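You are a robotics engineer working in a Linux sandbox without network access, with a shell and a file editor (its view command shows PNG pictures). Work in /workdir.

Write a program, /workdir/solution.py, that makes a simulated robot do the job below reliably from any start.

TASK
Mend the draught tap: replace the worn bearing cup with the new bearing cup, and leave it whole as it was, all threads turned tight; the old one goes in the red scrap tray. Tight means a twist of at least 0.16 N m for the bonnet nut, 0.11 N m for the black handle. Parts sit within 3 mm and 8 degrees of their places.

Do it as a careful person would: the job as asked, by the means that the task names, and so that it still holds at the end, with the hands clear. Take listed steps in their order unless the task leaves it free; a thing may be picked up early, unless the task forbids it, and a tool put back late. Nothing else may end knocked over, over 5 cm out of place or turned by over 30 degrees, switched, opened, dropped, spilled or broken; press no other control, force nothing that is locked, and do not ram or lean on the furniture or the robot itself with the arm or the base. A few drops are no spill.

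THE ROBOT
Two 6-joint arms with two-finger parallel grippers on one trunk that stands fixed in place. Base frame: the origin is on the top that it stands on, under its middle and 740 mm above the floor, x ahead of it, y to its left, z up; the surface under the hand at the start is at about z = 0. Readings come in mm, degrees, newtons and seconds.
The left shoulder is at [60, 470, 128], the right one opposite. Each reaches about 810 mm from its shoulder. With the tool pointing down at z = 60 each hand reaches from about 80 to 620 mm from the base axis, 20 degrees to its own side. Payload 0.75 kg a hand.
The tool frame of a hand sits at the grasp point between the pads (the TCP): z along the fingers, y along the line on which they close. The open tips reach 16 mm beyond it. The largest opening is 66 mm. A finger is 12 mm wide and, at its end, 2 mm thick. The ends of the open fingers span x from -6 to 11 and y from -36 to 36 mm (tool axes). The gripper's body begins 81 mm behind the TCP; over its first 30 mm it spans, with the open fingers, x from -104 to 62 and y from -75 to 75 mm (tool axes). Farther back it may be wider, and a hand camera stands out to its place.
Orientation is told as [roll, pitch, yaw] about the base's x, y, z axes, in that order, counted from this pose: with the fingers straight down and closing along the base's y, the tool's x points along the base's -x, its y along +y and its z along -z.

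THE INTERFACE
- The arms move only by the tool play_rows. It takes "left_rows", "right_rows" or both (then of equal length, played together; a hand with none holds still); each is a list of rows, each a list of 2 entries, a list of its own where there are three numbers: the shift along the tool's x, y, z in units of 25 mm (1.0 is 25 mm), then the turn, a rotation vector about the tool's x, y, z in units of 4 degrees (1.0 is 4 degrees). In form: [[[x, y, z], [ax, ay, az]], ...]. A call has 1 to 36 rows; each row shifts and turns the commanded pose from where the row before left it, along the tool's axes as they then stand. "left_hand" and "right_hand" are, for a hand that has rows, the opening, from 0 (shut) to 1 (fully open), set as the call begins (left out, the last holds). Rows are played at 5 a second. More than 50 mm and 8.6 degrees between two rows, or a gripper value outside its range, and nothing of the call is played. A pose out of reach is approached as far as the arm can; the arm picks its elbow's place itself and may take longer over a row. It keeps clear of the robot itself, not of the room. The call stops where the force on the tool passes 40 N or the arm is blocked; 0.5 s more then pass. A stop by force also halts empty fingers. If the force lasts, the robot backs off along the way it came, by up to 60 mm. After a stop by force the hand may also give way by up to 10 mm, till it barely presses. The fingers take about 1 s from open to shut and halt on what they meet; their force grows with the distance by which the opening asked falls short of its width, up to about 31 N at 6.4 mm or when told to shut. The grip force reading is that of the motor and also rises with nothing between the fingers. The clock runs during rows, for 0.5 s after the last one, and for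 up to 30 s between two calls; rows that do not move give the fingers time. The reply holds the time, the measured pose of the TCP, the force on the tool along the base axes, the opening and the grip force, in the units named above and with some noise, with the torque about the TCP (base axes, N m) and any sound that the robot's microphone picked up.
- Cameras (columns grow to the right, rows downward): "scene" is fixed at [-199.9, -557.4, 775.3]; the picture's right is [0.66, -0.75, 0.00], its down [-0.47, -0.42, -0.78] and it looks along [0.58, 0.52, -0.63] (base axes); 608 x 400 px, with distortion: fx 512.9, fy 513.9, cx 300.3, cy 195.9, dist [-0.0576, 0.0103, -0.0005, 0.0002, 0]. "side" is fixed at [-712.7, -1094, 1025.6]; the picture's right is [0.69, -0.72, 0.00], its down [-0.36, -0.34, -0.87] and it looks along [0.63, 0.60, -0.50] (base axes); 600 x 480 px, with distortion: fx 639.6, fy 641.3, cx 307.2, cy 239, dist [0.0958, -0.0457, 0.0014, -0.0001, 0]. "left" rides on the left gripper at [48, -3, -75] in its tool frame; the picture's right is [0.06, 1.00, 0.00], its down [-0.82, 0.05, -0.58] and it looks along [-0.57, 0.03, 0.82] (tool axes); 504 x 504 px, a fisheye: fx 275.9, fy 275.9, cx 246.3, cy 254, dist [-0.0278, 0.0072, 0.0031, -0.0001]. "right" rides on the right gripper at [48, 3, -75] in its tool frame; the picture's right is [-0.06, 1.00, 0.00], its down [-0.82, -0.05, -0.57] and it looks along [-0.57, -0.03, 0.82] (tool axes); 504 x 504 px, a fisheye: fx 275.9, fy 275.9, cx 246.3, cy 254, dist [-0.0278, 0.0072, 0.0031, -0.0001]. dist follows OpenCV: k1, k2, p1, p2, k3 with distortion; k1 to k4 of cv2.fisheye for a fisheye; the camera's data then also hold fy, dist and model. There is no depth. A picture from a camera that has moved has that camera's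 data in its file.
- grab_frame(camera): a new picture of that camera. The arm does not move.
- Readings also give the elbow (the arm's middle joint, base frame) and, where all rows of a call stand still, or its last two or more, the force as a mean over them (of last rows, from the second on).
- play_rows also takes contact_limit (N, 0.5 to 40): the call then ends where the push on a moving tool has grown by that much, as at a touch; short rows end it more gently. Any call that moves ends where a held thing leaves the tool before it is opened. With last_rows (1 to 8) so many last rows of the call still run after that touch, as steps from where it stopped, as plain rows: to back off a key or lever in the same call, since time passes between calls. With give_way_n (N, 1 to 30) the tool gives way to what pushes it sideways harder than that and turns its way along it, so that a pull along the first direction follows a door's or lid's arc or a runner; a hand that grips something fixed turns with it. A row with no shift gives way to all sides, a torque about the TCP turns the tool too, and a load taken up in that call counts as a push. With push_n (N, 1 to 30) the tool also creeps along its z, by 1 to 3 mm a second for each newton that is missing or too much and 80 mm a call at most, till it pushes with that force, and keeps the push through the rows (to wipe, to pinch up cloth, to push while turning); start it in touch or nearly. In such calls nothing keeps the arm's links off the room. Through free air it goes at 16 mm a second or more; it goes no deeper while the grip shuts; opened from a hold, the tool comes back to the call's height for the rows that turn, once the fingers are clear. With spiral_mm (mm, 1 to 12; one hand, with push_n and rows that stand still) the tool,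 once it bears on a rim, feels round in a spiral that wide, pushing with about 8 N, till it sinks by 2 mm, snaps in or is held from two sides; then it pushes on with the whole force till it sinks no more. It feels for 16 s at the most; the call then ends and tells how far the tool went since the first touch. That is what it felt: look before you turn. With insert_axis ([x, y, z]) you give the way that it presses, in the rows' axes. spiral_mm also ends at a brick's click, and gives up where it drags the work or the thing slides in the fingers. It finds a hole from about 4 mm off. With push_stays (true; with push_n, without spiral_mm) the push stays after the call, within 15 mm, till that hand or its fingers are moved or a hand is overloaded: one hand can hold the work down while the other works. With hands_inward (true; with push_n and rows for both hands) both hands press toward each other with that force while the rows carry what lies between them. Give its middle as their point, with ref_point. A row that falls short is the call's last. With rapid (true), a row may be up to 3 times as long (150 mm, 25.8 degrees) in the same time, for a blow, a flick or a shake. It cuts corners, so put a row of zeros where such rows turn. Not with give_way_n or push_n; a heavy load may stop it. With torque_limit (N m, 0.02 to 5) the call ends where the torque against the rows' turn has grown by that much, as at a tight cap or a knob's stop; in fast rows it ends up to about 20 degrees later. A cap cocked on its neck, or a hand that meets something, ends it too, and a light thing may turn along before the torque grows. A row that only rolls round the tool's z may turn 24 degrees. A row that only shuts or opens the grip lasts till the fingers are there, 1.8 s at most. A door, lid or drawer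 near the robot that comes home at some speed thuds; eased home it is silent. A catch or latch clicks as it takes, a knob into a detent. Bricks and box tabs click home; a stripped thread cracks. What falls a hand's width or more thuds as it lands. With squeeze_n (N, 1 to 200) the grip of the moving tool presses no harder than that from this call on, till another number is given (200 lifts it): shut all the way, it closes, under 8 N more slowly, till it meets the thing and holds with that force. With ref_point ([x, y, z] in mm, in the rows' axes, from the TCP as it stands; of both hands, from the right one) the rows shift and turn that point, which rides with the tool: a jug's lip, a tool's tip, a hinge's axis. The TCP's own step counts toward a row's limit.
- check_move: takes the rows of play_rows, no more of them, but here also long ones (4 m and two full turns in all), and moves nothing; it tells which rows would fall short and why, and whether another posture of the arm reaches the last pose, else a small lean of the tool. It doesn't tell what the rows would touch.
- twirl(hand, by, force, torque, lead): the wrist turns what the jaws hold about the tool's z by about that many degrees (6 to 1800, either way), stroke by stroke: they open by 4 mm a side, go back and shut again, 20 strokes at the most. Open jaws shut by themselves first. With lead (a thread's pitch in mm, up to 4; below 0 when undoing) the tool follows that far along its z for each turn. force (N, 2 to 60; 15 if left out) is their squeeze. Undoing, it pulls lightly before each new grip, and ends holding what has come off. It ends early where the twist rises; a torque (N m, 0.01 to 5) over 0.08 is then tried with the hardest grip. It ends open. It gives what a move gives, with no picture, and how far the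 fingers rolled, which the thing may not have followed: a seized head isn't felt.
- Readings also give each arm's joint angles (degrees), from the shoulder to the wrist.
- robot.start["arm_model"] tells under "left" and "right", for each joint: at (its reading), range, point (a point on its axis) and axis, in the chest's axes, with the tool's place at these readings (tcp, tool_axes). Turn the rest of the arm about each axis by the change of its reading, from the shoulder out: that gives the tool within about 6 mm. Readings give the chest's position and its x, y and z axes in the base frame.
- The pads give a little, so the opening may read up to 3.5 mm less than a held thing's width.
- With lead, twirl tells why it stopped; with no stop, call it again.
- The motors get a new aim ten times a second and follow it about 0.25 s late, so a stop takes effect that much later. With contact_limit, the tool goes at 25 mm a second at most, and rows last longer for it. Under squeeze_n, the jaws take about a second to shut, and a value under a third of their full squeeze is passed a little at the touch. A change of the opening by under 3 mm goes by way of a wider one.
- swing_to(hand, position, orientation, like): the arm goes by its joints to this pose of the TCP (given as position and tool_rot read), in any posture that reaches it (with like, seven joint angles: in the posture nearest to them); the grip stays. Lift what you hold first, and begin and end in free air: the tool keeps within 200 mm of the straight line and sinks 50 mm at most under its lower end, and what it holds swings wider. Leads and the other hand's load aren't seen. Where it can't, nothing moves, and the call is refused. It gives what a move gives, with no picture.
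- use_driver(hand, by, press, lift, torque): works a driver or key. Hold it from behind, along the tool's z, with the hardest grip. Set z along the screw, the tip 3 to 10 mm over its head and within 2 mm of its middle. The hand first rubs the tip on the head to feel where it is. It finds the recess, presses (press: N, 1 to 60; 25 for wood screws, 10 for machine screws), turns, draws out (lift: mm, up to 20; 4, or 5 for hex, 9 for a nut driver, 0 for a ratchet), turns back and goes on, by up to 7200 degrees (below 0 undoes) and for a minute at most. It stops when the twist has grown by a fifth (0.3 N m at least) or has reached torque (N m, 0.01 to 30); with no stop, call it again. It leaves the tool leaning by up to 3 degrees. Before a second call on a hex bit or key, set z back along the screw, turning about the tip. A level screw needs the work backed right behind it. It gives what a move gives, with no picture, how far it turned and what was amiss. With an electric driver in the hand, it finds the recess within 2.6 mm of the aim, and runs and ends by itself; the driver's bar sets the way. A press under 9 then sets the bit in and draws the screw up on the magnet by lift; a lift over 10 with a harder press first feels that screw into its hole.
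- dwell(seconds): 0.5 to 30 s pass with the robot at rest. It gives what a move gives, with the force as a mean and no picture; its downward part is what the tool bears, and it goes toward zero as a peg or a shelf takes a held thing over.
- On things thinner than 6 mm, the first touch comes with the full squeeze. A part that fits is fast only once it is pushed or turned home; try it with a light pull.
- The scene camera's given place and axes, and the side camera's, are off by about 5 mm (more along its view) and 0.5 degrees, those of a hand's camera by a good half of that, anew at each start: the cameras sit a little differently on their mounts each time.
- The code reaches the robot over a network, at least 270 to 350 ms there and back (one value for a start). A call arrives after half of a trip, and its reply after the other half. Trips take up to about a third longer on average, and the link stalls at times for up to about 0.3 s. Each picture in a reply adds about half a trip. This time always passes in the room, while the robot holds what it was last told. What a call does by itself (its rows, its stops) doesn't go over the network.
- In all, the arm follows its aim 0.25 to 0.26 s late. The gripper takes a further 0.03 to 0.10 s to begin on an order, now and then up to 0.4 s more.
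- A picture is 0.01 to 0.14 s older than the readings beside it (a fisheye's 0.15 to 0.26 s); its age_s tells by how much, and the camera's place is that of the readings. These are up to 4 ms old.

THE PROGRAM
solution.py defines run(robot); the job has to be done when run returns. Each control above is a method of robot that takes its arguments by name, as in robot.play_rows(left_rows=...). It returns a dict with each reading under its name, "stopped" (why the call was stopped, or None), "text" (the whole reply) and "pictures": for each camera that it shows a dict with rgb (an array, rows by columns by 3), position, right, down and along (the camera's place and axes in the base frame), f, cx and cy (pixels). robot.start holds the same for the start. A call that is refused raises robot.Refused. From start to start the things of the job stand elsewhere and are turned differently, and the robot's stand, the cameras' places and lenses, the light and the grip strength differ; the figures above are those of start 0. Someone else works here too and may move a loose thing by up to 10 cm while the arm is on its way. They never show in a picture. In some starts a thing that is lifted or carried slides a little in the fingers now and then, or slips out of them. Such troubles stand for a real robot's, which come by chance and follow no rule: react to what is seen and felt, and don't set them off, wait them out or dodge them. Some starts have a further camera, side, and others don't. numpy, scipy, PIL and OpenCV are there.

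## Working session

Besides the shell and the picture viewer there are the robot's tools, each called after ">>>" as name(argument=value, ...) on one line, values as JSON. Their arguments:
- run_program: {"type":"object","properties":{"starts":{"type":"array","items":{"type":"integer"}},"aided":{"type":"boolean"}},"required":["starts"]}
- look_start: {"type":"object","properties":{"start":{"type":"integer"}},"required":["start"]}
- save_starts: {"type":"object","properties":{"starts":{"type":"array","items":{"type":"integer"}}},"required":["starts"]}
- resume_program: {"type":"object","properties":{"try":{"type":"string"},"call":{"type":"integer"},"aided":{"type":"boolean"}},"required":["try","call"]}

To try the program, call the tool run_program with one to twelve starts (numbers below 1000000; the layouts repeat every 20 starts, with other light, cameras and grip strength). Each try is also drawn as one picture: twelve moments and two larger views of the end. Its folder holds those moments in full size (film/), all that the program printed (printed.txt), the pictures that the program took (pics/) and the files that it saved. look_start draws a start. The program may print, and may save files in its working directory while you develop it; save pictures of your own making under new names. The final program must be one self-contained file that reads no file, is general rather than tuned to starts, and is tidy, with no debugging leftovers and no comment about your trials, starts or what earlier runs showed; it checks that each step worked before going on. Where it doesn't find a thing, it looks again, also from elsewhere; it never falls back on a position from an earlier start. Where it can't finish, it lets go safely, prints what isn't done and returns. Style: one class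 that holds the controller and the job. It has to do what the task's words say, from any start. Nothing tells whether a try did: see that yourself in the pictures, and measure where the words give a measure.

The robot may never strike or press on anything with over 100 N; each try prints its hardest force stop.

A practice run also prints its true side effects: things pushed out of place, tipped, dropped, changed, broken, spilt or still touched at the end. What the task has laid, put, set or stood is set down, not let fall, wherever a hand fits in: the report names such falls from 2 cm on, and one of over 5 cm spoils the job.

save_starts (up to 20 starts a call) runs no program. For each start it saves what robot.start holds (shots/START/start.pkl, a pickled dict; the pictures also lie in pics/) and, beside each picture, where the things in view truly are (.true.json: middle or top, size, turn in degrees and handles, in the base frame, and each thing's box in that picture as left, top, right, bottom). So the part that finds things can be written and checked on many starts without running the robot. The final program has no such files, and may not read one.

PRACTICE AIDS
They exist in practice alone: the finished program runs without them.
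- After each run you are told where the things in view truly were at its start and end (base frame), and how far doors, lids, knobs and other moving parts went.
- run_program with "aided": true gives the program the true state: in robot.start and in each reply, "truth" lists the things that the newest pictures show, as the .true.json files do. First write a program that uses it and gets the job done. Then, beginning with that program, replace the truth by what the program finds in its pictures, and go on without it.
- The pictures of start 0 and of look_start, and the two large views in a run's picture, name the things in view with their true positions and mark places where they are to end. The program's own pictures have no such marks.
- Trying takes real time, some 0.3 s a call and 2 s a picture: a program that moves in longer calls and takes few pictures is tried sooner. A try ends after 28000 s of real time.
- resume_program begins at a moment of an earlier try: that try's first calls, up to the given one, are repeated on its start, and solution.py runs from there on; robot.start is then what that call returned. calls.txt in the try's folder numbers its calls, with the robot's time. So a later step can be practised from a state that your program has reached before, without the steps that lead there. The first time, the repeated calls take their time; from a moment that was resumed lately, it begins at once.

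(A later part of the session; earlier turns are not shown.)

```bash
cd /workdir; cat src/40_job.py
```

```text
    # ------------------------------------------------------------ gripping

    def shut_on(self, arm, part):
        self.play(arm, [arm.aim], opening=0)
        if abs(arm.opening - part.width) > 3:
            raise Mishap(f"the fingers did not close on the {part.name}")
        arm.part = part

    def grip(self, arm, part, foot, view=None):
        """Take hold of a part whose foot stands here, as a picture just taken shows it or else by the arm's model."""
        error = np.zeros(6) if view is None else difference(view.tool, self.tool(arm))
        self.shut_on(arm, part)
        tool, height = nudged(self.tool(arm), error), min(part.grip, 0.6 * part.height)
        arm.hold = held_pose(apply(np.linalg.inv(tool), foot + UP * height), UP @ tool[:3, :3], height)

    def let_go(self, arm, gap=26):
        opening, arm.part = arm.opening + gap, None
        self.play(arm, [arm.aim], opening=opening)

    def check_hold(self, arm):
        """See how the part lies in the fingers; gives the picture."""
        view = self.look(arm)
        arm.hold = find_held(view, arm.part, arm.hold)
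        return view

    def grip_pose(self, arm, part, foot, yaw):
        """The tool pose around a standing part; a thin ring is taken by the middle of the fingertips."""
        pose = upright(foot + UP * part.grip, yaw) @ frame(origin=[0 if part.thread else -2, 0, 0])
        return within_reach(arm, pose, foot + UP * part.height / 2)

    def stance(self, arm, part, pose, spare=28):
        """A score for a pose of the hand round a part, with so much opening to spare: high where the hand has room
        and the joints are at ease."""
        joints, points = posture(arm, pose), gripper_points(2 * part.radius + spare)
        if joints is None:
            return -np.inf
        gap, tips = self.room(apply(pose, points), part), points[:, 2] > -25
        return (min(gap[~tips].min(), 30) + np.interp(gap[tips].min(), [0, 5, 12], [-12, 2.5, 6]) - 2 * abs(joints[5])
                - 50 * shortfall(joints[[2, 4]], [0.35, 0.8]).sum())

    def best_grip(self, arm, part, foot):
        """The score and the yaw of the clearest and most upright way to stand the hand round a part."""
        poses = {yaw: self.grip_pose(arm, part, foot, yaw) for yaw in range(-180, 180, 15)}
        return max((self.stance(arm, part, pose) - 0.6 * lean_of(pose) - 150 * abs(pose[2, 1]), yaw)
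                   for yaw, pose in poses.items())

    def best_arm(self, part, foot):
        return max(self.arms, key=lambda arm: self.best_grip(arm, part, foot)[0] + 10 * (arm is self.work))

    # ------------------------------------------------------------ on the table

    def free_spot(self, *arms, clearance=60, reach=545):
        """A free place on the table near the tap that these arms reach well."""
        base = base_pose(arms[0], arms[0].errors)[:3, 3]
        cost = (np.abs(level_distance(CHART, 0) - 150) + 6 * shortfall(self.room(CHART), clearance)
                + 2 * shortfall(self.from_paper, 160) + 4 * shortfall(level_distance(CHART, base), 200))
        for arm in arms:
            span = level_distance(CHART, shoulder(arm))
            cost += 0.3 * span + 4 * (shortfall(reach, span) + shortfall(span, 270))
        return CHART[np.unravel_index(cost.argmin(), cost.shape)]

    def spots(self, view, part, near, reach):
        """What spot_part gives, less what lies on the tap, the leaflet or another part."""
        others = [(foot, other.radius + 4) for other, foot in self.places.items() if other.name != part.name]
        return [(score, foot) for score, foot in spot_part(view, part, near, reach)
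                if on_chart(self.from_paper, foot) > 10
                and all(level_distance(foot, other) > gap for other, gap in others + [(np.zeros(3), 45)])]

    def find_part(self, view, part, near):
        return confirm_part(view, part, [near] + [foot for _, foot in self.spots(view, part, near, 140)])

    def sightings(self, shapes, views):
        """Places where these pictures may show one of these shapes, likeliest first."""
        spots, places = [spot for view in views for shape in shapes for spot in self.spots(view, shape, np.zeros(3), 600)], []
        while len(places) < 3:
            weights = [sum(score ** 3 for score, other in spots if level_distance(foot, other) < 20) + own ** 3
                       for own, foot in spots]
            if max(weights, default=0) < 0.2:
                break
            places.append(spots[int(np.argmax(weights))][1])
            spots = [spot for spot in spots if level_distance(spot[1], places[-1]) >= 25]
        return places

    def look_over(self, arm, part, place):
        over = place * [1, 1, 0] + UP * (130 + 80 * (level_distance(place, 0) < 120))
        self.travel(self.use(arm), self.grip_pose(arm, part, over, self.best_grip(arm, part, over)[1]), opening=FULL_OPENING)
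        return self.look(arm)

    def search(self, part):
        """Places where a part may stand or lie: seen from over where it was last, then from all round."""
        shapes = (part, lump(part))
        yield from self.sightings(shapes, [self.look_over(self.best_arm(part, self.last_seen), part, self.last_seen)])[:1]
        for arm in (self.work, self.other(self.work)):
            self.use(arm)
            views = []
            for place in LOOKOUTS:
                self.travel(arm, self.before_chest(arm, *place), opening=FULL_OPENING)
                views.append(self.look(arm))
                self.chart(views[-1])
            yield from self.sightings(shapes, views)

    def examine(self, arm, part, near):
        """What how_it_lies makes of a place, seen from three sides."""
        yaw, views = self.best_grip(arm, part, near + UP * 80)[1], []
        for turn in (0, 60, -60, 120, -120):
            pose = self.grip_pose(arm, part, near + UP * 80, yaw + turn)
            if len(views) < 3 and (turn == 0 or self.stance(arm, part, pose) > 5):
                self.travel(arm, pose, opening=FULL_OPENING)
                views.append(self.look(arm))
        spots = self.sightings((part, lump(part)), views)
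        for spot in [spot for spot in spots if level_distance(spot, near) < 50] + [near]:
            found = how_it_lies(views, part, spot)
            if found:
                return found
        return None

    def turn_over(self, arm, part, middle, axis):
        """Turn a part that lies or stands on its head by a quarter, with the hand tilted to one side and then to
        the other, and put it down in the open. Where the hand has no room to tilt, the part is only moved.
        Gives the part's new axis."""
        def best(ways, middle):
            return max((self.stance(arm, part, tilted(part, middle, *way), 16), *way) for way in ways)
        del self.places[part]
        spot, yaw, lies = self.free_spot(arm, clearance=130, reach=480), bearing_of(axis), abs(axis[2]) < 0.5
        ways = [(yaw, TILT), (yaw + 180, -TILT)] + [(yaw, -TILT), (yaw + 180, TILT)] * (not part.thread)
        ways = ways if lies else list(itertools.product(range(0, 360, 30), (TILT, -TILT)))
        score, yaw, tilt = best(ways, middle)
        if score < (28 if level_distance(middle, spot) > 25 else 10):
            _, yaw, tilt = best([(yaw, 0) for yaw, _ in ways], middle)
        pose = within_reach(arm, tilted(part, middle, yaw, tilt), middle)
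        self.travel(arm, within_reach(arm, shifted(pose, 60 * UP), middle + 60 * UP), opening=2 * part.radius + 16)
        self.lower_to(arm, pose)
        self.shut_on(arm, part)
        tool, height = self.tool(arm), (part.height if lies == bool(tilt) else part.width + 1) / 2
        arm.hold = held_pose(apply(np.linalg.inv(tool), middle), UP @ tool[:3, :3] * [-1 if tilt else 1, 0, 1], height)
        self.rise(arm, 75)
        yaw = max(range(-180, 180, 15), key=lambda yaw: sum(best([(yaw, tilt)], spot + UP * height)[0] for tilt in (TILT, -TILT)))
        self.travel(arm, self.tool_for(arm, spot + UP * 40, yaw))
        self.set_down(arm, spot, yaw)
        return self.tool(arm)[:3, :3] @ (axis @ tool[:3, :3])

    def stand_up(self, part, near):
        """Look closely at a place and turn the part there onto its foot. Tells whether the part is there."""
        expected = np.zeros(3)
        for _ in range(7):
            arm = self.use(self.best_arm(part, near))
            found = self.examine(arm, part, near)
            if not found and not expected.any():
                return False
            if not found:
                break
            middle, axis = found
            self.places[part] = self.last_seen = middle * [1, 1, 0]
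            if axis[2] > 0.5:
                return True
            expected = self.turn_over(arm, part, middle, -axis if axis[:2] @ expected[:2] < -0.5 else axis)
            near = self.places[part]
        raise Mishap(f"the {part.name} does not stay standing")

    def whereabouts(self, part):
        """Places where a part stands: where it was left, else where a search finds it and stands it up."""
        if part in self.places:
            yield self.places[part]
            self.last_seen = self.places.pop(part)
        for near in self.search(part):
            if self.stand_up(part, near):
                yield self.places[part]
                del self.places[part]

    def close_in(self, part, foot, taker):
        """Follow a part with the camera and grip it. Gives the arm, or None where the part is not there."""
        arm = None
        for _ in range(7):
            if arm is None:
                arm = self.use(taker or self.best_arm(part, foot))
                yaw = self.best_grip(arm, part, foot)[1]
                self.travel(arm, self.grip_pose(arm, part, foot + UP * 75, yaw), opening=2 * part.radius + 28)
                seen = self.find_part(self.look(arm), part, foot)
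                if seen is None:
                    return None
                moved, foot = level_distance(seen, foot), seen
                self.places[part] = foot
                if moved > 20:
                    arm = None
                    continue
            self.lower_to(arm, self.grip_pose(arm, part, foot, yaw))
            view = self.look(arm)
            seen = self.find_part(view, part, foot)
            if seen is not None:
                self.places[part] = foot = seen
                ahead, aside, below = apply(np.linalg.inv(view.tool), self.grip_pose(arm, part, foot, yaw)[:3, 3])
                if abs(ahead) < 1.8 and abs(aside) < 3.5 and abs(below) < 2.5:
                    self.grip(arm, part, foot, view)
                    return arm
            if seen is None or np.hypot(ahead, aside) > 8:
                self.rise(arm, part.grip + 75)
                arm = None
        raise Mishap(f"the hand did not get round the {part.name}")

    def pick_up(self, part, taker=None):
        for foot in self.whereabouts(part):
            arm = self.close_in(part, foot, taker)
            if arm:
                self.rise(arm, part.grip + 45)
                self.check_hold(arm)
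                self.places.pop(part)
                return arm
        raise Unfinished(f"the {part.name} was not found")

    def hover(self, arm, spot):
        """Carry the held part to above a place; gives the yaw to set it down with."""
        yaw = self.best_grip(arm, arm.part, spot)[1]
        self.travel(arm, self.tool_for(arm, spot + UP * 60, yaw))
        return yaw

    def set_down(self, arm, spot, yaw):
        """Lower the held part until it stands, let go and draw back; gives a picture of it."""
        part = arm.part
        self.lower_to(arm, self.tool_for(arm, spot + UP * 7, yaw), within=4)
        self.feel_down(arm, spot[2])
        if self.foot(arm)[2] > spot[2] + 7:
            raise Mishap(f"something is in the way of the {part.name}")
        self.places[part] = self.foot(arm) * [1, 1, 0]
        self.let_go(arm)
        self.rise(arm, part.grip + 70)
        return self.look(arm)

    def put_aside(self, arm, *takers):
        """Stand the held part on a free place of the table."""
        part, spot = arm.part, self.free_spot(arm, *takers)
        yaw = self.hover(arm, spot)
        self.check_hold(arm)
        seen = self.find_part(self.set_down(arm, spot, yaw), part, self.places[part])
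        if seen is None:
            raise Mishap(f"the {part.name} does not stand where it was put")
        self.places[part] = seen

    # ------------------------------------------------------------ at the tap

    def at_tap(self, arm, aside, back, height):
        """The pose, looking across the tap, with the TCP or the held part's foot off the lever's axis by so much."""
        return self.tool_for(arm, np.array([-aside, arm.side * back, height], float), -90 * arm.side)

    def reach_round(self, arm, part):
        """Stand the open fingers around a part on the tap; the handle is entered from the side."""
        pose = self.grip_pose(arm, part, UP * part.seat, -90 * arm.side)
        if part is HANDLE:
            self.travel(arm, self.at_tap(arm, 0, 85, pose[2, 3]), opening=FULL_OPENING)
            self.move(arm, pose)
            self.look(arm)
            self.settle_at(arm, pose)
        else:
            self.travel(arm, self.at_tap(arm, 0, 0, LEVER_TOP + 35), opening=2 * part.radius + 28)
            self.look(arm)
            self.lower_to(arm, pose)

    def leave_tap(self, arm):
        """Draw the open hand back from the tap."""
        if HANDLE in self.stack:
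            self.roll(arm, self.side_roll(arm))
            self.move(arm, self.at_tap(arm, 0, 85, self.tool(arm)[2, 3]))
        else:
            self.rise(arm, LEVER_TOP + 25)

    def side_roll(self, arm):
        """The roll that makes the hand look across the tap."""
        return arm.side * np.degrees(posture(arm, self.at_tap(arm, 0, 0, LEVER_TOP))[5]) - self.rolled(arm)

    def regrip(self, arm, roll, recentre=False):
        """Open, roll the wrist to this angle, and shut again on the same part."""
        part, hold = arm.part, arm.hold
        self.let_go(arm, 22)
        self.roll(arm, roll - self.rolled(arm))
        if recentre:
            self.look(arm)
            self.settle_at(arm, upright(UP * (part.seat + part.grip + 3), bearing_of(-self.tool(arm)[:3, 0])), 1.0, 2)
        self.grip(arm, part, UP * part.seat)
        arm.hold = hold

    def unscrew(self, arm):
        """Undo the held part stroke by stroke until a light pull lifts it."""
        part, turned = arm.part, 0
        while turned < part.thread.run + 2400:
            self.regrip(arm, -ROLL_END)
            self.roll(arm, 2 * ROLL_END, PITCH)
            turned += 2 * ROLL_END
            if turned > part.thread.run + 200:
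                aim, before = arm.aim, arm.read[2, 3]
                while arm.aim[2, 3] < aim[2, 3] + 22 and arm.force[2] > -10:
                    self.shift(arm, 6 * UP, 3)
                    if arm.read[2, 3] > before + 5:
                        return
                self.play(arm, line(arm.aim, aim, 4))
        raise Unfinished(f"the {part.name} does not come off")

    def take_off(self, part):
        """Take the topmost part off the tap."""
        arm = self.use(self.work)
        self.reach_round(arm, part)
        self.grip(arm, part, UP * part.seat)
        if part.thread:
            self.unscrew(arm)
        self.rise(arm, LEVER_TOP + 18 + arm.hold[2, 3], 8)
        self.stack.remove(part)
        return arm

    def find_lever(self, arm):
        """See from three sides where the tip of the loose lever leans to."""
        self.travel(arm, self.at_tap(arm, 0, 25, LEVER_TOP + 25), opening=FULL_OPENING)
        tips = []
        for turn in (0, 35, -35):
            yaw = turn - 90 * arm.side
            self.move(arm, self.tool_for(arm, circle(-25, 162, np.radians(yaw)), yaw))
            tip, support = fit_upright(hues(self.look(arm)), LEVER, np.zeros(3), 3.5)
            tips.append(tip * [1, 1, 0] * (support > 0.4))
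        self.rise(arm, LEVER_TOP + 25)
        return np.median(tips, 0)

    def feel_round(self, arm, pose, height):
        """Where the held part has stopped above this height, press toward the pose in widening circles until it sinks."""
        aim, angles = nudged(self.aim_for(arm, pose), arm.droop), np.linspace(0, 2 * np.pi, 8, endpoint=False)
        radius = 2
        while radius < 9 and self.foot(arm)[2] > height:
            radius += 1
            self.play(arm, line(arm.aim, aim, 10)[:-1] + [shifted(aim, step) for step in circle(radius, 0, angles)])
        if radius > 2:
            self.play(arm, [shifted(aim, step) for step in circle(np.linspace(radius, 0, 16), 0, np.tile(angles, 2))])
        if self.foot(arm)[2] > height:
            raise Mishap(f"the {arm.part.name} does not go down the lever")

    def thread_on(self, arm, tip):
        """Slide the held part over the lever's tip and down until it rests."""
        def at_height(place, height):
            return self.tool_for(arm, place + UP * height, -90 * arm.side)
        part, axis = arm.part, np.zeros(3)
        mouth, rest = 0, part.seat
        if part.thread:
            mouth, rest = part.thread.mouth, part.seat + (part.thread.run + 170) * PITCH / 360
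        entry = LEVER_TOP - mouth
        self.travel(arm, self.at_tap(arm, 70, 0, LEVER_TOP + 22))
        self.check_hold(arm)
        self.move(arm, at_height(tip, LEVER_TOP + 22))
        offset = self.lower_to(arm, at_height(tip, entry + 2), mouth + 18, 0.7)
        self.move(arm, at_height(tip, entry - 9), offset, 2.5)
        self.feel_round(arm, at_height(tip, entry - 9), entry - 3.5)
        if rest + 5 < self.foot(arm)[2]:
            self.move(arm, at_height(axis, rest + 5), offset, 5)
        self.feel_down(arm, rest)
        self.feel_round(arm, at_height(axis, rest - 2), rest + (6 if part in (WASHER, COLLAR) else 3.5))

    def tighten(self, arm, run):
        """Screw the held part down, briskly for so many degrees and then by feel, until its twist is reached."""
        part, turned, idle, twists = arm.part, 0, [], []
        self.regrip(arm, ROLL_END, True)
        while turned < part.thread.run + 1200:
            left = self.rolled(arm) + ROLL_END
            if left < 12:
                self.regrip(arm, ROLL_END)
                twists = []
                continue
            step = 4 if twists and twists[-1] > 0.06 else np.clip(run - turned, 12, min(left, 165))
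            self.roll(arm, -step, PITCH, 16, 3)
            turned += step
            twists.append(arm.twist - np.median(idle or [0.08]))
            if twists[-1] < 0.06:
                idle.append(arm.twist)
            if np.mean(twists[-2:]) > part.thread.twist or (len(twists) > 14 and min(twists[-14:]) > 0.06):
                if max(twists) < part.thread.twist - 0.06:
                    raise Mishap(f"the fingers slip on the {part.name} before it is tight")
                self.roll(arm, 12)
                return
        raise Mishap(f"the {part.name} does not get tight")

    # ------------------------------------------------------------ the steps

    def strip(self, part):
        """Take a part off the tap and stand it on the table."""
        if part in self.stack:
            self.put_aside(self.take_off(part))
        elif part not in self.places:
            self.put_aside(self.pick_up(part))

    def seek_tray(self):
        """Look round until the tray's place is known."""
        for arm, place in itertools.product((self.work, self.other(self.work)), LOOKOUTS):
            if self.tray is None:
                self.travel(self.use(arm), self.before_chest(arm, *place))
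                self.chart(self.look(arm))
        if self.tray is None:
            raise Unfinished("the scrap tray was not found")

    def in_tray(self, part, view):
        """Whether the part is in the tray, as a picture from over the tray shows it."""
        self.spot_tray(view)
        self.seek_tray()
        return shows_in_tray(view, part, self.tray)

    def scrap(self, part):
        """Put the worn part into the tray, by way of the table where only the other arm reaches the tray."""
        self.seek_tray()
        if part not in self.stack and self.in_tray(part, self.look_over(self.best_arm(part, self.tray), part, self.tray)):
            return
        arm = self.take_off(part) if part in self.stack else self.pick_up(part)
        for _ in range(5):
            self.seek_tray()
            taker = self.best_arm(part, self.tray)
            if taker is not arm and level_distance(self.tray, shoulder(arm)) > 655:
                self.put_aside(self.use(arm), taker)
                arm = self.pick_up(part, taker)
            expected, yaw = self.tray, self.hover(self.use(arm), self.tray + UP * 4)
            self.spot_tray(self.check_hold(arm))
            if self.tray is not None and level_distance(expected, self.tray) < 20:
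                if not self.in_tray(part, self.set_down(arm, self.tray + UP * 4, yaw)):
                    raise Mishap(f"the {part.name} does not show in the tray")
                return
        raise Mishap("the tray did not stay put")

    def refit(self, part):
        """Put a part back on the tap."""
        arm, run = self.work, 0
        if part in self.stack:
            self.reach_round(self.use(arm), part)
            self.grip(arm, part, UP * part.seat)
        else:
            tip = self.find_lever(self.use(arm))
            taker = self.pick_up(part)
            if taker is not arm or lean_of(arm.hold) > 6:
                self.put_aside(taker, arm)
                self.pick_up(part, arm)
            self.thread_on(arm, tip)
            self.stack.add(part)
            run = part.thread.run if part.thread else 0
        if part.thread:
            self.tighten(arm, run)
        self.let_go(arm, 40 if part.thread else 26)
        self.leave_tap(arm)

    def straighten(self, part):
        """Pinch the handle from two sides until it stands over its place."""
        arm = self.use(self.work)
        for _ in range(4):
            self.travel(arm, self.at_tap(arm, 0, 45, part.seat + part.grip + 30), opening=FULL_OPENING)
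            foot, support = fit_upright(self.look(arm), part, UP * part.seat, 6)
            if support > 0.4 and level_distance(foot, 0) < 1.8:
                return
            self.reach_round(arm, part)
            for turn in (90, -90):
                self.grip(arm, part, UP * part.seat)
                self.let_go(arm, 40)
                self.roll(arm, arm.side * turn)
            self.leave_tap(arm)
        raise Unfinished(f"the {part.name} does not stand straight")

    def free_hands(self):
        """Stand on the table what a hand carries, and bring the hands into the open."""
        for arm in sorted(self.arms, key=lambda arm: arm.parked):
            at_tap = level_distance(self.tool(arm)[:3, 3], 0) < 25
            if arm.part and arm.part not in self.stack:
                self.rise(arm, (LEVER_TOP + 18 if at_tap else 50) + arm.hold[2, 3])
                self.put_aside(self.use(arm))
            elif at_tap:
                self.let_go(arm, 30)
                self.leave_tap(arm)
            elif not arm.parked:
                self.let_go(arm, 20)
                self.rise(arm, 110)

    def recover(self, part):
        """Free the hands, and feel whether a part that was last at the tap sits on it."""
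        self.free_hands()
        self.last_seen = self.places.pop(part, self.last_seen)
        if part in self.stack or level_distance(self.last_seen, 0) < 40:
            arm = self.use(self.work)
            self.stack.add(part)
            self.reach_round(arm, part)
            self.play(arm, [arm.aim], opening=0)
            found = abs(arm.opening - part.width) < 3
            self.let_go(arm, 40 if part.thread else 26)
            self.leave_tap(arm)
            if not found:
                self.stack.remove(part)

    def attempt(self, step, part):
        """Do a step, and after a mishap recover and do it again."""
        trouble, self.last_seen = None, np.zeros(3)
        for _ in range(5):
            try:
                if trouble:
                    self.recover(part)
                return step(part)
            except Mishap as mishap:
                trouble = str(mishap)
                print(f"Trying again: {trouble}.")
        raise Unfinished(trouble)

    def mend(self):
        for arm in self.arms:
            self.orient(arm)
        self.work = self.use(min(self.arms, key=lambda arm: level_distance(shoulder(arm), 0)))
        for foot in self.sightings([NEW_CUP], self.overviews)[:1]:
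            self.places[NEW_CUP] = foot
        while self.steps:
            self.attempt(*self.steps[0])
            del self.steps[0]
        self.park(self.work)

    def give_up(self, trouble):
        """Let go safely and say what is left to do."""
        print(f"Giving up: {trouble}.")
        print("Not done:", ", ".join(f"{step.__name__} the {part.name}" for step, part in self.steps) or "clear the hands")
        try:
            if self.work:
                self.free_hands()
                for arm in self.arms:
                    self.park(arm)
        except (Mishap, Unfinished, self.robot.Refused) as further:
            print(f"The hands may not be clear: {further}.")


def run(robot):
    mender = TapMender(robot)
    try:
        mender.mend()
    except (Mishap, Unfinished, robot.Refused) as trouble:
        mender.give_up(trouble)
```

```bash
cd /workdir; cat src/20_cam.py src/25_parts.py | head -500
```

```text
# ---------------------------------------------------------------- pictures

def make_view(picture):
    """A picture with its lens and pose; colours are divided by that of the green table."""
    rgb = picture["rgb"].astype(np.float32) + 2
    pixels = rgb[::4, ::4].reshape(-1, 3)
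    pixels = pixels[(pixels[:, 1] > 35) & (pixels[:, 1] < 254)]
    greenness = pixels[:, 1] / (pixels[:, 0] + pixels[:, 2])
    table = np.median(pixels[greenness > np.percentile(greenness, 75)], 0)
    colour = rgb / table
    axes = square_up(np.transpose([picture["right"], picture["down"], picture["along"]]))
    return SimpleNamespace(
        colour=colour, white=257 / table, pose=frame(axes, picture["position"]),
        focal=np.array([picture["f"], picture.get("fy", picture["f"])]),
        centre=np.array([picture["cx"], picture["cy"]]),
        dist=np.array(picture.get("dist", np.zeros(5)), float), fisheye=picture.get("model") == "fisheye")


def altered(record, **changes):
    return SimpleNamespace(**{**vars(record), **changes})


def hues(view):
    """The view with most of its brightness taken out, so that chrome stands out by its outline alone."""
    colour = ndimage.gaussian_filter(view.colour, (0.5, 0.5, 0))
    green = colour[..., 1:2]
    return altered(view, colour=np.dstack([2 * colour[..., ::2] / (green + 0.05), 0.3 * np.log(green + 0.1)]))


def is_table(colour):
    red, green, blue = np.moveaxis(colour, -1, 0)
    return (np.abs(red / green - 1) < 0.14) & (np.abs(blue / green - 1) < 0.1) & (green > 0.3)


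def lens_scale(view, angle):
    return 1 + sum(k * angle ** (2 * n + 2) for n, k in enumerate(view.dist[:4]))


def project(view, points, pose=None):
    pose = view.pose if pose is None else pose
    local = (np.asarray(points, float) - pose[:3, 3]) @ pose[:3, :3]
    if view.fisheye:
        radius = np.linalg.norm(local[..., :2], axis=-1, keepdims=True) + 1e-9
        angle = np.minimum(np.arctan2(radius, local[..., 2:]), 1.6)
        flat = local[..., :2] / radius * angle * lens_scale(view, angle)
    else:
        flat = np.clip(local[..., :2] / np.maximum(local[..., 2:], 1), -1.5, 1.5)
        square = (flat ** 2).sum(-1, keepdims=True)
        flat = flat * (1 + view.dist[0] * square + view.dist[1] * square ** 2)
    return flat * view.focal + view.centre


def rays(view, pixels):
    seen = (np.asarray(pixels, float) - view.centre) / view.focal
    size = np.linalg.norm(seen, axis=-1, keepdims=True) + 1e-9
    true = size
    for _ in range(6):
        true = size / (lens_scale(view, true) if view.fisheye
                       else 1 + view.dist[0] * true ** 2 + view.dist[1] * true ** 4)
    angle = true if view.fisheye else np.arctan(true)
    return np.concatenate([seen / size * np.sin(angle), np.cos(angle)], -1) @ view.pose[:3, :3].T


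def on_level(view, pixels, height):
    direction = rays(view, pixels)
    return view.pose[:3, 3] + direction * (height - view.pose[2, 3]) / np.minimum(direction[..., 2:], -1e-3)


def in_picture(view, pixels, margin=6):
    height, width = view.colour.shape[:2]
    inside = (pixels > margin).all(-1) & (pixels < [width - 1 - margin, height - 1 - margin]).all(-1)
    return inside & (np.linalg.norm(pixels - view.centre, axis=-1) < (285 - margin if view.fisheye else 1e4))


def sample(image, pixels):
    if image.ndim == 3:
        return np.stack([sample(image[..., k], pixels) for k in range(image.shape[2])], -1)
    return ndimage.map_coordinates(image, [pixels[..., 1], pixels[..., 0]], order=1, mode="nearest")


def outline_normals(view, points, tangents, inner, pose=None):
    """Pixels of outline points and the picture's normals there, pointing away from the inner points."""
    pixels = project(view, points, pose)
    along = unit(project(view, points + 0.1 * tangents, pose) - pixels)
    normals = np.stack([along[:, 1], -along[:, 0]], 1)
    return pixels, normals * np.sign(((pixels - project(view, inner, pose)) * normals).sum(1, keepdims=True))


def find_edges(image, pixels, normals, reach):
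    """Along each normal, the place within reach where the image rises most steeply, and that slope."""
    step, pad = 0.25, 6
    offsets = np.arange(-reach - pad * step, reach + pad * step + 1e-6, step)
    profiles = sample(image, pixels[:, None] + normals[:, None] * offsets[:, None])
    slopes = ndimage.gaussian_filter1d(profiles, 0.6 / step, axis=1, order=1, mode="nearest") / step
    if slopes.ndim == 3:
        slopes = np.linalg.norm(slopes, axis=-1)
    best, index = slopes[:, pad:-pad].argmax(1) + pad, np.arange(len(pixels))
    before, peak, after = (slopes[index, best + k] for k in (-1, 0, 1))
    found = offsets[best] + step * np.clip(0.5 * (before - after) / (before - 2 * peak + after - 1e-9), -1, 1)
    return pixels + normals * found[:, None], peak * ((peak >= before) & (peak >= after))


def bright_spot(image, pixel, radius):
    """The middle of the bright spot near a pixel, and how far it stands out."""
    grid = np.mgrid[-1:1:25j, -1:1:25j].reshape(2, -1).T
    grid = grid[np.linalg.norm(grid, axis=1) <= 1]
    rim = np.linalg.norm(grid, axis=1) > 0.8
    for _ in range(5):
        values = sample(image, pixel + radius * grid)
        ground = np.median(values[rim])
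        contrast = np.percentile(values, 95) - ground
        weights = np.clip((values - ground) / (contrast + 1e-6) - 0.15, 0, 0.4) + 1e-9
        pixel = pixel + radius * weights @ grid / weights.sum()
    return pixel, contrast if np.percentile(values[rim], 85) - ground < 0.5 * contrast else 0


# ---------------------------------------------------------------- the fingers and the stand as landmarks

def finger_outline(opening):
    """Points on the outline of both fingers as the hand's camera sees it, with tangents and inner points."""
    points, tangents = [], []
    for side in (-1, 1):
        face = side * opening / 2
        for start, direction, steps in (
                ([-0.93, face, TIP], [-0.167, 0, -1], np.linspace(3, 50, 12)),
                ([-0.93, face, TIP], [1, 0, 0], np.linspace(2, 7.8, 6)),
                ([8.81, face + side * 1.69, TIP], [0.263, side * 0.207, -1], np.linspace(3, 35, 12))):
            points += [np.add(start, np.multiply(direction, s)) for s in steps]
            tangents += [direction] * len(steps)
    points = np.array(points)
    inner = np.c_[np.full(len(points), 5.0), np.sign(points[:, 1]) * opening / 2, np.minimum(points[:, 2], 8)]
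    return points, np.array(tangents, float), inner


def fit_mount(arm, views):
    """Learn where the camera sits on the hand from the outline of the open fingers in some pictures."""
    lens = views[0]
    shade = np.log(np.max([view.colour[..., 1] for view in views], 0) + 0.25)
    points, tangents, inner = finger_outline(FULL_OPENING)
    pixels, normals = outline_normals(lens, points, tangents, inner, arm.camera)
    shifts = np.mgrid[-7:7.1:0.7, -6:6.1:0.75, -11:11.1:1.0].reshape(3, -1).T
    trials, smooth = project(lens, points - shifts[:, None], arm.camera), ndimage.gaussian_filter(shade, 1)
    contrast = np.clip(sample(smooth, trials + 2.5 * normals) - sample(smooth, trials - 2.5 * normals), -1, 0.7)
    mount, prior = np.r_[0, 0, 0, shifts[contrast.sum(1).argmax()]], arm.covariance[MOUNT, MOUNT]
    for reach in (4, 2, 1.5):
        pixels, normals = outline_normals(lens, points, tangents, inner, nudged(arm.camera, mount))
        found, slopes = find_edges(np.exp(shade / 2), pixels, normals, reach)
        good = slopes > 0.05

        def misses(change):
            return ((project(lens, points, nudged(arm.camera, change)) - found) * normals).sum(1)[good] / 0.4
        mount, posterior = robust_fit(misses, mount, PLAY_SPREAD / 10, arm.errors[MOUNT], np.linalg.inv(prior), reach)
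    if (np.abs(misses(mount)) < 1.5).sum() < 0.7 * len(points):
        return False
    learn(arm, np.eye(len(arm.errors))[MOUNT], prior, mount - arm.errors[MOUNT], posterior)
    return True


def stand_marks(view, pose, reach):
    """Screws and edges of the stand near their expected pixels: points, pixels, normals and weights."""
    green, marks = view.colour[..., 1], []
    for screw in SCREWS:
        pixel = project(view, screw, pose)
        if in_picture(view, pixel, 10):
            found, contrast = bright_spot(green, pixel, 6.5 * view.focal[0] / np.linalg.norm(screw - pose[:3, 3]))
            if contrast > 0.25 and np.linalg.norm(found - pixel) < reach + 1:
                marks += [(screw, found, normal, 1 / 0.3) for normal in np.eye(2)]
    points, outward = rectangle(*PLATE, 8)
    points[((pose[:3, 3] - points) * outward).sum(1) > 0, 2] = 0
    pixels, normals = outline_normals(view, points, np.cross(outward, UP), points - outward, pose)
    found, slopes = find_edges(green, pixels, normals, reach)
    inside = sample(view.colour, found - 3.5 * normals)
    good = (in_picture(view, pixels) & (slopes > 0.05) & is_table(sample(view.colour, found + 3 * normals))
            & ~is_table(inside) & (inside[:, 1] > 0.17))
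    marks += [(p, f, n, 1 / 0.6) for p, f, n in zip(points[good], found[good], normals[good])]
    return [np.array(column) for column in zip(*marks)] if marks else None


def fit_stand(view, prior, start=np.zeros(6), reaches=(6, 3, 2)):
    """The change of the view's pose that lays the stand over its picture, or None where too little shows."""
    change = start
    for reach in reaches:
        marks = stand_marks(view, nudged(view.pose, change), reach)
        if marks is None:
            return None
        points, found, normals, weights = marks

        def misses(trial):
            return ((project(view, points, nudged(view.pose, trial)) - found) * normals).sum(1) * weights
        change, posterior = robust_fit(misses, change, PLAY_SPREAD / 10, 0, np.linalg.inv(prior), reach / 2)
    agree = np.abs(misses(change)) < 1.5
    if agree.sum() < 16 or agree.mean() < 0.6:
        return None
    return SimpleNamespace(change=change, posterior=posterior, support=int(agree.sum()))


def locate(arm, view, start=None):
    """Set the view's pose on the bench from the arm's model and, where the stand shows, learn from it."""
    view.pose = true_camera(arm, view.joints, arm.errors)
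    slope = jacobian(lambda errors: difference(true_camera(arm, view.joints, errors), view.pose),
                     arm.errors, ERROR_SPREAD / 100)
    prior = slope @ arm.covariance @ slope.T + np.diag(PLAY_SPREAD ** 2)
    fit = view.fit = fit_stand(view, prior, np.zeros(6) if start is None else difference(start, view.pose))
    if fit is not None:
        learn(arm, slope, prior, fit.change, fit.posterior)
        view.pose = nudged(view.pose, fit.change)
    view.tool = view.pose @ np.linalg.inv(nudged(arm.camera, arm.errors[MOUNT]))
    return fit


def find_plates(view):
    """Search a picture, posed in the base frame, for the stand's plate, which looks the same after a half turn.
    Gives the base's and the camera's bench poses for each way in which it may stand."""
    grey = view.colour.min(2)
    spots = ndimage.gaussian_filter(grey, 1.2) - ndimage.gaussian_filter(grey, 3.5)
    rows, columns = np.nonzero((spots == ndimage.maximum_filter(spots, 7)) & (spots > 0.05))
    pixels = np.c_[columns, rows].astype(float)
    angles = np.linspace(0, 2 * np.pi, 12, endpoint=False)
    places = on_level(view, pixels, PLATE[4])
    around = sample(view.colour, project(view, places[:, None] + 7.5 * np.c_[np.cos(angles), np.sin(angles), 0 * angles]))
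    plain = (~is_table(around) & (np.abs(around[..., 0] / around[..., 2] - 1) < 0.25)).mean(1) > 0.7
    keep = plain & (np.linalg.norm(places[:, :2] - [300, 0], axis=1) < 450) & (around[..., 1].std(1) < 0.15)
    order = np.argsort(-spots[rows, columns][keep])[:30]
    pixels, places = pixels[keep][order], places[keep][order]
    guesses = {}
    for (i, j), (a, b) in itertools.product(itertools.permutations(range(len(places)), 2), ((0, 1), (1, 2))):
        seen, true = places[j] - places[i], SCREWS[b] - SCREWS[a]
        if abs(np.linalg.norm(seen) / np.linalg.norm(true) - 1) > 0.13:
            continue
        turn = rotation(UP * (np.arctan2(true[1], true[0]) - np.arctan2(seen[1], seen[0])))
        bench = frame(turn, (SCREWS[a] + SCREWS[b] - turn @ (places[i] + places[j])) / 2)
        distances = np.linalg.norm(apply(bench, places)[:, None] - SCREWS, axis=2)
        pairs = tuple((k, distances[:, k].argmin()) for k in range(4) if distances[:, k].min() < 14)
        if len(pairs) >= 3:
            guesses[pairs] = bench
    prior = np.diag(np.r_[np.radians([3, 3, 6]), 25, 25, 6] ** 2)
    for pairs, bench in guesses.items():
        screws, spots_used = map(list, zip(*pairs))
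        trial = altered(view, pose=bench @ view.pose)
        change, _ = robust_fit(
            lambda c: (project(trial, SCREWS[screws], nudged(trial.pose, c)) - pixels[spots_used]).ravel(),
            np.zeros(6), PLAY_SPREAD / 10, 0, np.linalg.inv(prior), 10)
        fit = fit_stand(trial, prior, change, (4, 2))
        if fit is not None and fit.support >= 28:
            yield bench, nudged(trial.pose, fit.change)


def find_tap(arm, views):
    """Learn the bench's place from some pictures. Tells whether they agree on it, and on which way round the tap stands:
    the right way, nothing bright shows where the dark handle and back plate should be."""
    solid = np.array([[6 * np.cos(a), 6 * np.sin(a), z] for a in range(6) for z in range(165, 211, 9)]
                     + [[62, y, z] for y in range(-20, 21, 8) for z in range(55, 86, 6)], float)

    def agreement(trial, first, camera):
        fitted = [first] if locate(trial, first, camera) else []
        fitted += [view for view in views if view is not first and locate(trial, view)]
        gaps, turned_gaps = (sum(share(view, is_table(view.colour) | (view.colour[..., 1] > 0.9), points) for view in fitted)
                             for points in (solid, apply(HALF_TURN, solid)))
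        return sum(view.fit.support for view in fitted) - 30 * gaps, turned_gaps - gaps
    ways = [(turn @ bench, view, turn @ camera) for view in views
            for bench, camera in find_plates(altered(view, pose=true_camera(arm, view.joints, arm.errors)))
            for turn in (np.eye(4), HALF_TURN)]
    scores = [agreement(altered(arm, bench=bench), view, camera) for bench, view, camera in ways]
    support, lead = max(scores, default=(0, 0))
    if support < 20 * len(views) or lead < 0.3:
        return False
    arm.bench, view, camera = ways[scores.index((support, lead))]
    agreement(arm, view, camera)
    return True

# ---------------------------------------------------------------- the parts and the tray

def circle(radius, height, angles):
    return np.stack([radius * np.cos(angles), radius * np.sin(angles), height + 0 * angles], -1)


def has_tint(colour, tint):
    red, green, blue = np.moveaxis(colour, -1, 0)
    return np.all([(low < value) & (value < high)
                   for value, (low, high) in zip((red / green, blue / green, green), tint)], 0)


def tinted(view, part):
    """The pixels that have the part's colour, or its glare."""
    glare = (view.colour > 0.88 * view.white).sum(2) >= 2
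    return has_tint(view.colour, part.tint) | (glare & part.shiny)


def unhidden(view, points):
    """Which points the fingers do not hide."""
    eye, local = (apply(np.linalg.inv(view.tool), p) for p in (view.pose[:3, 3], points))
    clear = True
    for face in (11, -4):
        way = (face - eye[0]) / np.minimum(local[..., 0] - eye[0], -1e-6)
        hit = eye + way[..., None] * (local - eye)
        clear &= (way > 1) | (np.abs(hit[..., 1]) < view.opening / 2 - 1) | (hit[..., 2] > TIP + 1)
    return clear


def share(view, mask, points):
    """The share of the points, along their last axis, that are seen to fall on the mask."""
    pixels = project(view, points)
    return (sample(mask.astype(np.float32), pixels) * in_picture(view, pixels, 2) * unhidden(view, points)).mean(-1)


def rim_points(part, pose, eye):
    """Points on the rims that show from the eye, and their tangents, in the part's own frame."""
    x, y, _ = apply(np.linalg.inv(pose), eye)
    points = []
    for radius, height, bearing, half in part.rims:
        flank = np.degrees(np.arccos(min(1, radius / np.hypot(x, y))))
        if bearing == 0 and half < 180:
            half = max(1, min(half, flank - 5))
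        angles = bearing + np.linspace(-half, half, int(half * radius / 30)) if half else np.array([-flank, flank])
        points += list(circle(radius, height, np.arctan2(y, x) + np.radians(angles)))
    return np.array(points), np.cross(UP, points)


def fit_part(view, part, pose, spread, trials, shown=None):
    """Lay the part's rims over the picture's edges: first the best of some trial changes of its pose, then
    a fit within the spread. Gives the new pose and the share of the rims that lie on an edge."""
    points, tangents = rim_points(part, pose, view.pose[:3, 3])
    if shown is not None:
        visible = shown(apply(pose, points))
        points, tangents = points[visible], tangents[visible]

    def outline(change):
        placed = nudged(pose, change)
        return outline_normals(view, apply(placed, points), tangents @ placed[:3, :3].T, apply(placed, points * UP))
    _, normals = outline(np.zeros(6))
    arms = points @ pose[:3, :3].T
    tried = project(view, pose[:3, 3] + arms + np.cross(trials[:, None, :3], arms) + trials[:, None, 3:])
    steps = np.linalg.norm(sample(view.colour, tried + 1.3 * normals) - sample(view.colour, tried - 1.3 * normals), axis=-1)
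    change = trials[(np.sqrt(np.minimum(steps, 0.6)).mean(1) - 0.003 * ((trials / spread) ** 2).sum(1)).argmax()]
    for reach in (2.5, 1.5):
        pixels, normals = outline(change)
        found, slopes = find_edges(view.colour, pixels, normals, reach)
        good = (slopes > 0.03) & in_picture(view, pixels)

        def misses(trial):
            return ((project(view, apply(nudged(pose, trial), points)) - found) * normals).sum(1)[good] / 0.7
        change, _ = robust_fit(misses, change, PLAY_SPREAD / 10, 0, np.diag(spread ** -2.0), 1)
    return nudged(pose, change), (np.abs(misses(change)) < 1.3).sum() / len(points)


def fit_upright(view, part, foot, reach, rise=0.3):
    """Where an upright part's foot is, within reach and rise of a guess, and the fit's support."""
    steps = np.linspace(-reach, reach, 2 * int(reach / 0.6) + 1)
    shifts = np.array(list(itertools.product(steps, steps, np.arange(-int(rise), rise))))
    spread = np.r_[0.002, 0.002, 0.002, reach, reach, rise]
    pose, support = fit_part(view, part, frame(origin=foot), spread, np.pad(shifts, ((0, 0), (3, 0))))
    return pose[:3, 3], support


def fit_held(view, part, expected):
    """A held part's pose in the tool's frame, near the expected one, and the fit's support."""
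    own = altered(view, pose=np.linalg.inv(view.tool) @ view.pose)
    tilt, ahead, along = np.mgrid[-0.18:0.18:7j, -5:5:21j, -6:6:13j].reshape(3, -1)
    trials = np.c_[0 * tilt, tilt, 0 * tilt, ahead + tilt * expected[2, 3], 0 * tilt, along]
    spread = np.r_[0.01, 0.03, 0.003, 2 + 0.02 * expected[2, 3], 0.4, 1.5]
    return fit_part(own, part, expected, spread, trials, lambda points: np.abs(points[:, 1]) < 0.82 * part.radius)


def find_held(view, part, expected):
    """A held part's pose in the tool's frame, even if it has slid along the fingers; else the expected one."""
    best = (0.45, expected)
    for slide in range(-70, 80, 10):
        if slide == 0 or TIP - 2 < expected[2, 3] + slide < TIP + part.height:
            hold, support = fit_held(view, part, shifted(expected, UP * slide))
            best = max(best, (support - 0.08 * (slide != 0), hold), key=lambda fit: fit[0])
    return best[1]


def face_ring(part):
    return circle(part.face, part.height, np.linspace(0, 2 * np.pi, 14, False))


def spot_part(view, part, near, reach, ground=None):
    """Places within reach of a point where the part seems to stand on the table: (score up to 1, foot), best first."""
    mask = tinted(view, part)
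    ground = (is_table(view.colour) if ground is None else ground) & ~mask
    rows, columns = np.nonzero(ndimage.binary_closing(mask, iterations=2 + int(2 * part.face)))
    tops = on_level(view, np.c_[columns, rows], part.height)
    seen = (level_distance(tops, near) < reach) & (level_distance(tops, view.pose[:3, 3]) < 2 * view.pose[2, 3])
    feet = np.pad(np.unique(np.round(tops[seen, :2] / 2), axis=0) * 2, ((0, 0), (0, 1)))
    feet = feet[share(view, mask, feet[:, None] + face_ring(part)) > 0.45]
    sight = feet - view.pose[:3, 3]
    angles = np.arctan2(sight[:, 1:2], sight[:, :1]) + np.linspace(-1.6, 1.6, 9)
    radius = part.radius + 1.5 + np.linalg.norm(sight, axis=1, keepdims=True) / 130
    scores = (share(view, mask, feet[:, None] + face_ring(part)) ** 2
              * (0.15 + 0.85 * share(view, ground, feet[:, None] + circle(radius, part.height, angles)))
              * (0.15 + 0.85 * share(view, ground, feet[:, None] + circle(radius, 0, angles + np.pi))))
    spots = []
    while len(spots) < 4 and scores.max(initial=0) > 0.15:
        apart = level_distance(feet, feet[scores.argmax()])
        spots.append((scores.max(), feet[(apart < 8) & (scores > 0.93 * scores.max())].mean(0)))
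        scores = scores * (apart > 2 * part.radius)
    return spots


def confirm_part(view, part, guesses):
    """The foot of the part where a close picture shows it standing on the table near one of some guesses, or None."""
    mask, best = tinted(view, part), (0.42, None)
    for guess in guesses:
        foot, support = fit_upright(view, part, guess * [1, 1, 0], 6)
        if support > best[0] and (support > 0.68 or share(view, mask, foot + face_ring(part)) > 0.4):
            best = (support, foot)
    return best[1]


def lump(part):
    """A stand-in with which spot_part finds a part that lies on its side."""
    return part._replace(radius=np.hypot(part.radius, part.height / 2), height=1.6 * part.radius,
                         face=min(part.radius, part.height / 2) / 2)


def grain(view):
    """How clearly each pixel lies on an edge, and which way that faces: a complex number of twice the angle."""
    down, right = (ndimage.gaussian_filter(np.sqrt(view.colour), (0.7, 0.7, 0), order) for order in np.eye(3, dtype=int)[:2])
    squares = (right + 1j * down) ** 2
    return ndimage.gaussian_filter(squares.sum(2), 0.7) / (ndimage.gaussian_filter(np.abs(squares).sum(2), 0.7) + 0.001)


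def lying(part):
    """The part with the rims that show when it lies on its side."""
    if part is HANDLE:
        rims = [(radius, height, 0, 60) for radius, height, _, half in part.rims if half] + [(9.8, 0, 0, 60)]
        return part._replace(rims=rims + [(9.8 if z < 15 else 8.1 + 0.07 * z, z, 90, 0) for z in range(3, 68, 4)])
    ends = [(16.8, 0), (16.8, 25.5), (15, 30)] if part is NUT else [(part.radius - 0.3, z) for z in (0, part.height)]
    flanks = [(part.radius, z, 90, 0) for z in np.linspace(0.15, 0.8, 8) * part.height]
    return part._replace(rims=[(radius, z, 0, 65) for radius, z in ends] + flanks)


def how_it_lies(views, part, near):
    """The middle of a part on the table and the way from its foot to its top, from some close pictures, or None."""
    ways = [(part, np.eye(3))] + [(UPTURNED_NUT, np.eye(3))] * (part is NUT)
    ways += [(lying(part), rotation(UP * yaw) @ rotation([0, np.pi / 2, 0]))
             for yaw in np.radians(np.arange(0, 360 if part.thread else 180, 6))]
    grains, fits = [grain(view) for view in views], []
    for shape, axes in ways:
        stands = axes[2, 2] > 0.5
        reach = 10 if stands else 7 + part.height // 4
        shifts = np.mgrid[-reach:reach + 1, -10:11].reshape(2, -1).T @ [np.cross(axes[:, 1], UP), axes[:, 1]]
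        middle = near * [1, 1, 0] + UP * (part.height if stands else part.width + 1) / 2
        pose, scores = frame(axes, middle - axes[:, 2] * part.height / 2), 0
        for view, field in zip(views, grains):
            points, tangents = rim_points(shape, pose, view.pose[:3, 3])
            facing = outline_normals(view, apply(pose, points), tangents @ axes.T, apply(pose, points * UP))[1] @ [1, 1j]
            pixels = np.clip(project(view, apply(pose, points) + shifts[:, None]).round().astype(int), 0, len(field) - 1)
            scores = scores + (field[pixels[..., 1], pixels[..., 0]] / facing ** 2).real.mean(1) / len(views)
        fits.append((scores.max(), middle + shifts[scores.argmax()], -UP if shape is UPTURNED_NUT else axes[:, 2]))
    score, middle, axis = max(fits, key=lambda fit: fit[0])
    ring = middle * [1, 1, 0] + face_ring(part if abs(axis[2]) > 0.5 else lump(part))
    shown = np.mean([share(view, tinted(view, part), ring) for view in views])
    return (middle, axis) if score > 0.3 and shown > 0.4 else None


def on_chart(field, points):
    """The values of a field over the chart under some points."""
    return sample(field, (np.atleast_2d(points)[..., 1::-1] - CHART[0, 0, 1::-1]) / CELL).reshape(np.shape(points)[:-1])


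def find_tray(view):
    """The middle of the red tray where a picture shows enough of its outline, or None."""
    red = ndimage.binary_closing(has_tint(view.colour, RED), iterations=2)
    depth = ndimage.distance_transform_edt(share(view, red, CHART[:, :, None] + np.outer([2, 14, 26], UP)) > 0.9)
    if depth.max() * CELL < 15:
        return None
    rim, outward = rectangle(*TRAY, 12)
    middle, grid = CHART[depth == depth.max()][0], np.mgrid[-6:7, -6:7, 0:1].reshape(3, -1).T
    for step in (6, 1.5):
        middles, best = middle + step * grid, -np.inf
        for yaw in np.radians(np.arange(0, 180, 9)):
            points, normals = middles[:, None] + rim @ rotation(UP * yaw).T, outward @ rotation(UP * yaw).T
            inner, outer = points - 4 * normals, points + 5 * normals
            outer[((view.pose[:3, 3] - points) * normals).sum(-1) > 0, 2] = 0
            scores = (share(view, red, inner) + share(view, ~red, outer)) / 2 - share(view, ~red, inner) - share(view, red, outer)
            if scores.max() > best:
                best, middle = scores.max(), middles[scores > scores.max() - 0.01].mean(0)
    return middle if best > 0.4 else None


def shows_in_tray(view, part, tray):
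    """Whether a picture shows the part standing or lying on the tray's floor."""
    floor = has_tint(view.colour, PINK)
    return any(score > 0.35 for shape in (part, lump(part)) for score, _ in spot_part(view, shape, tray, 70, floor))
```

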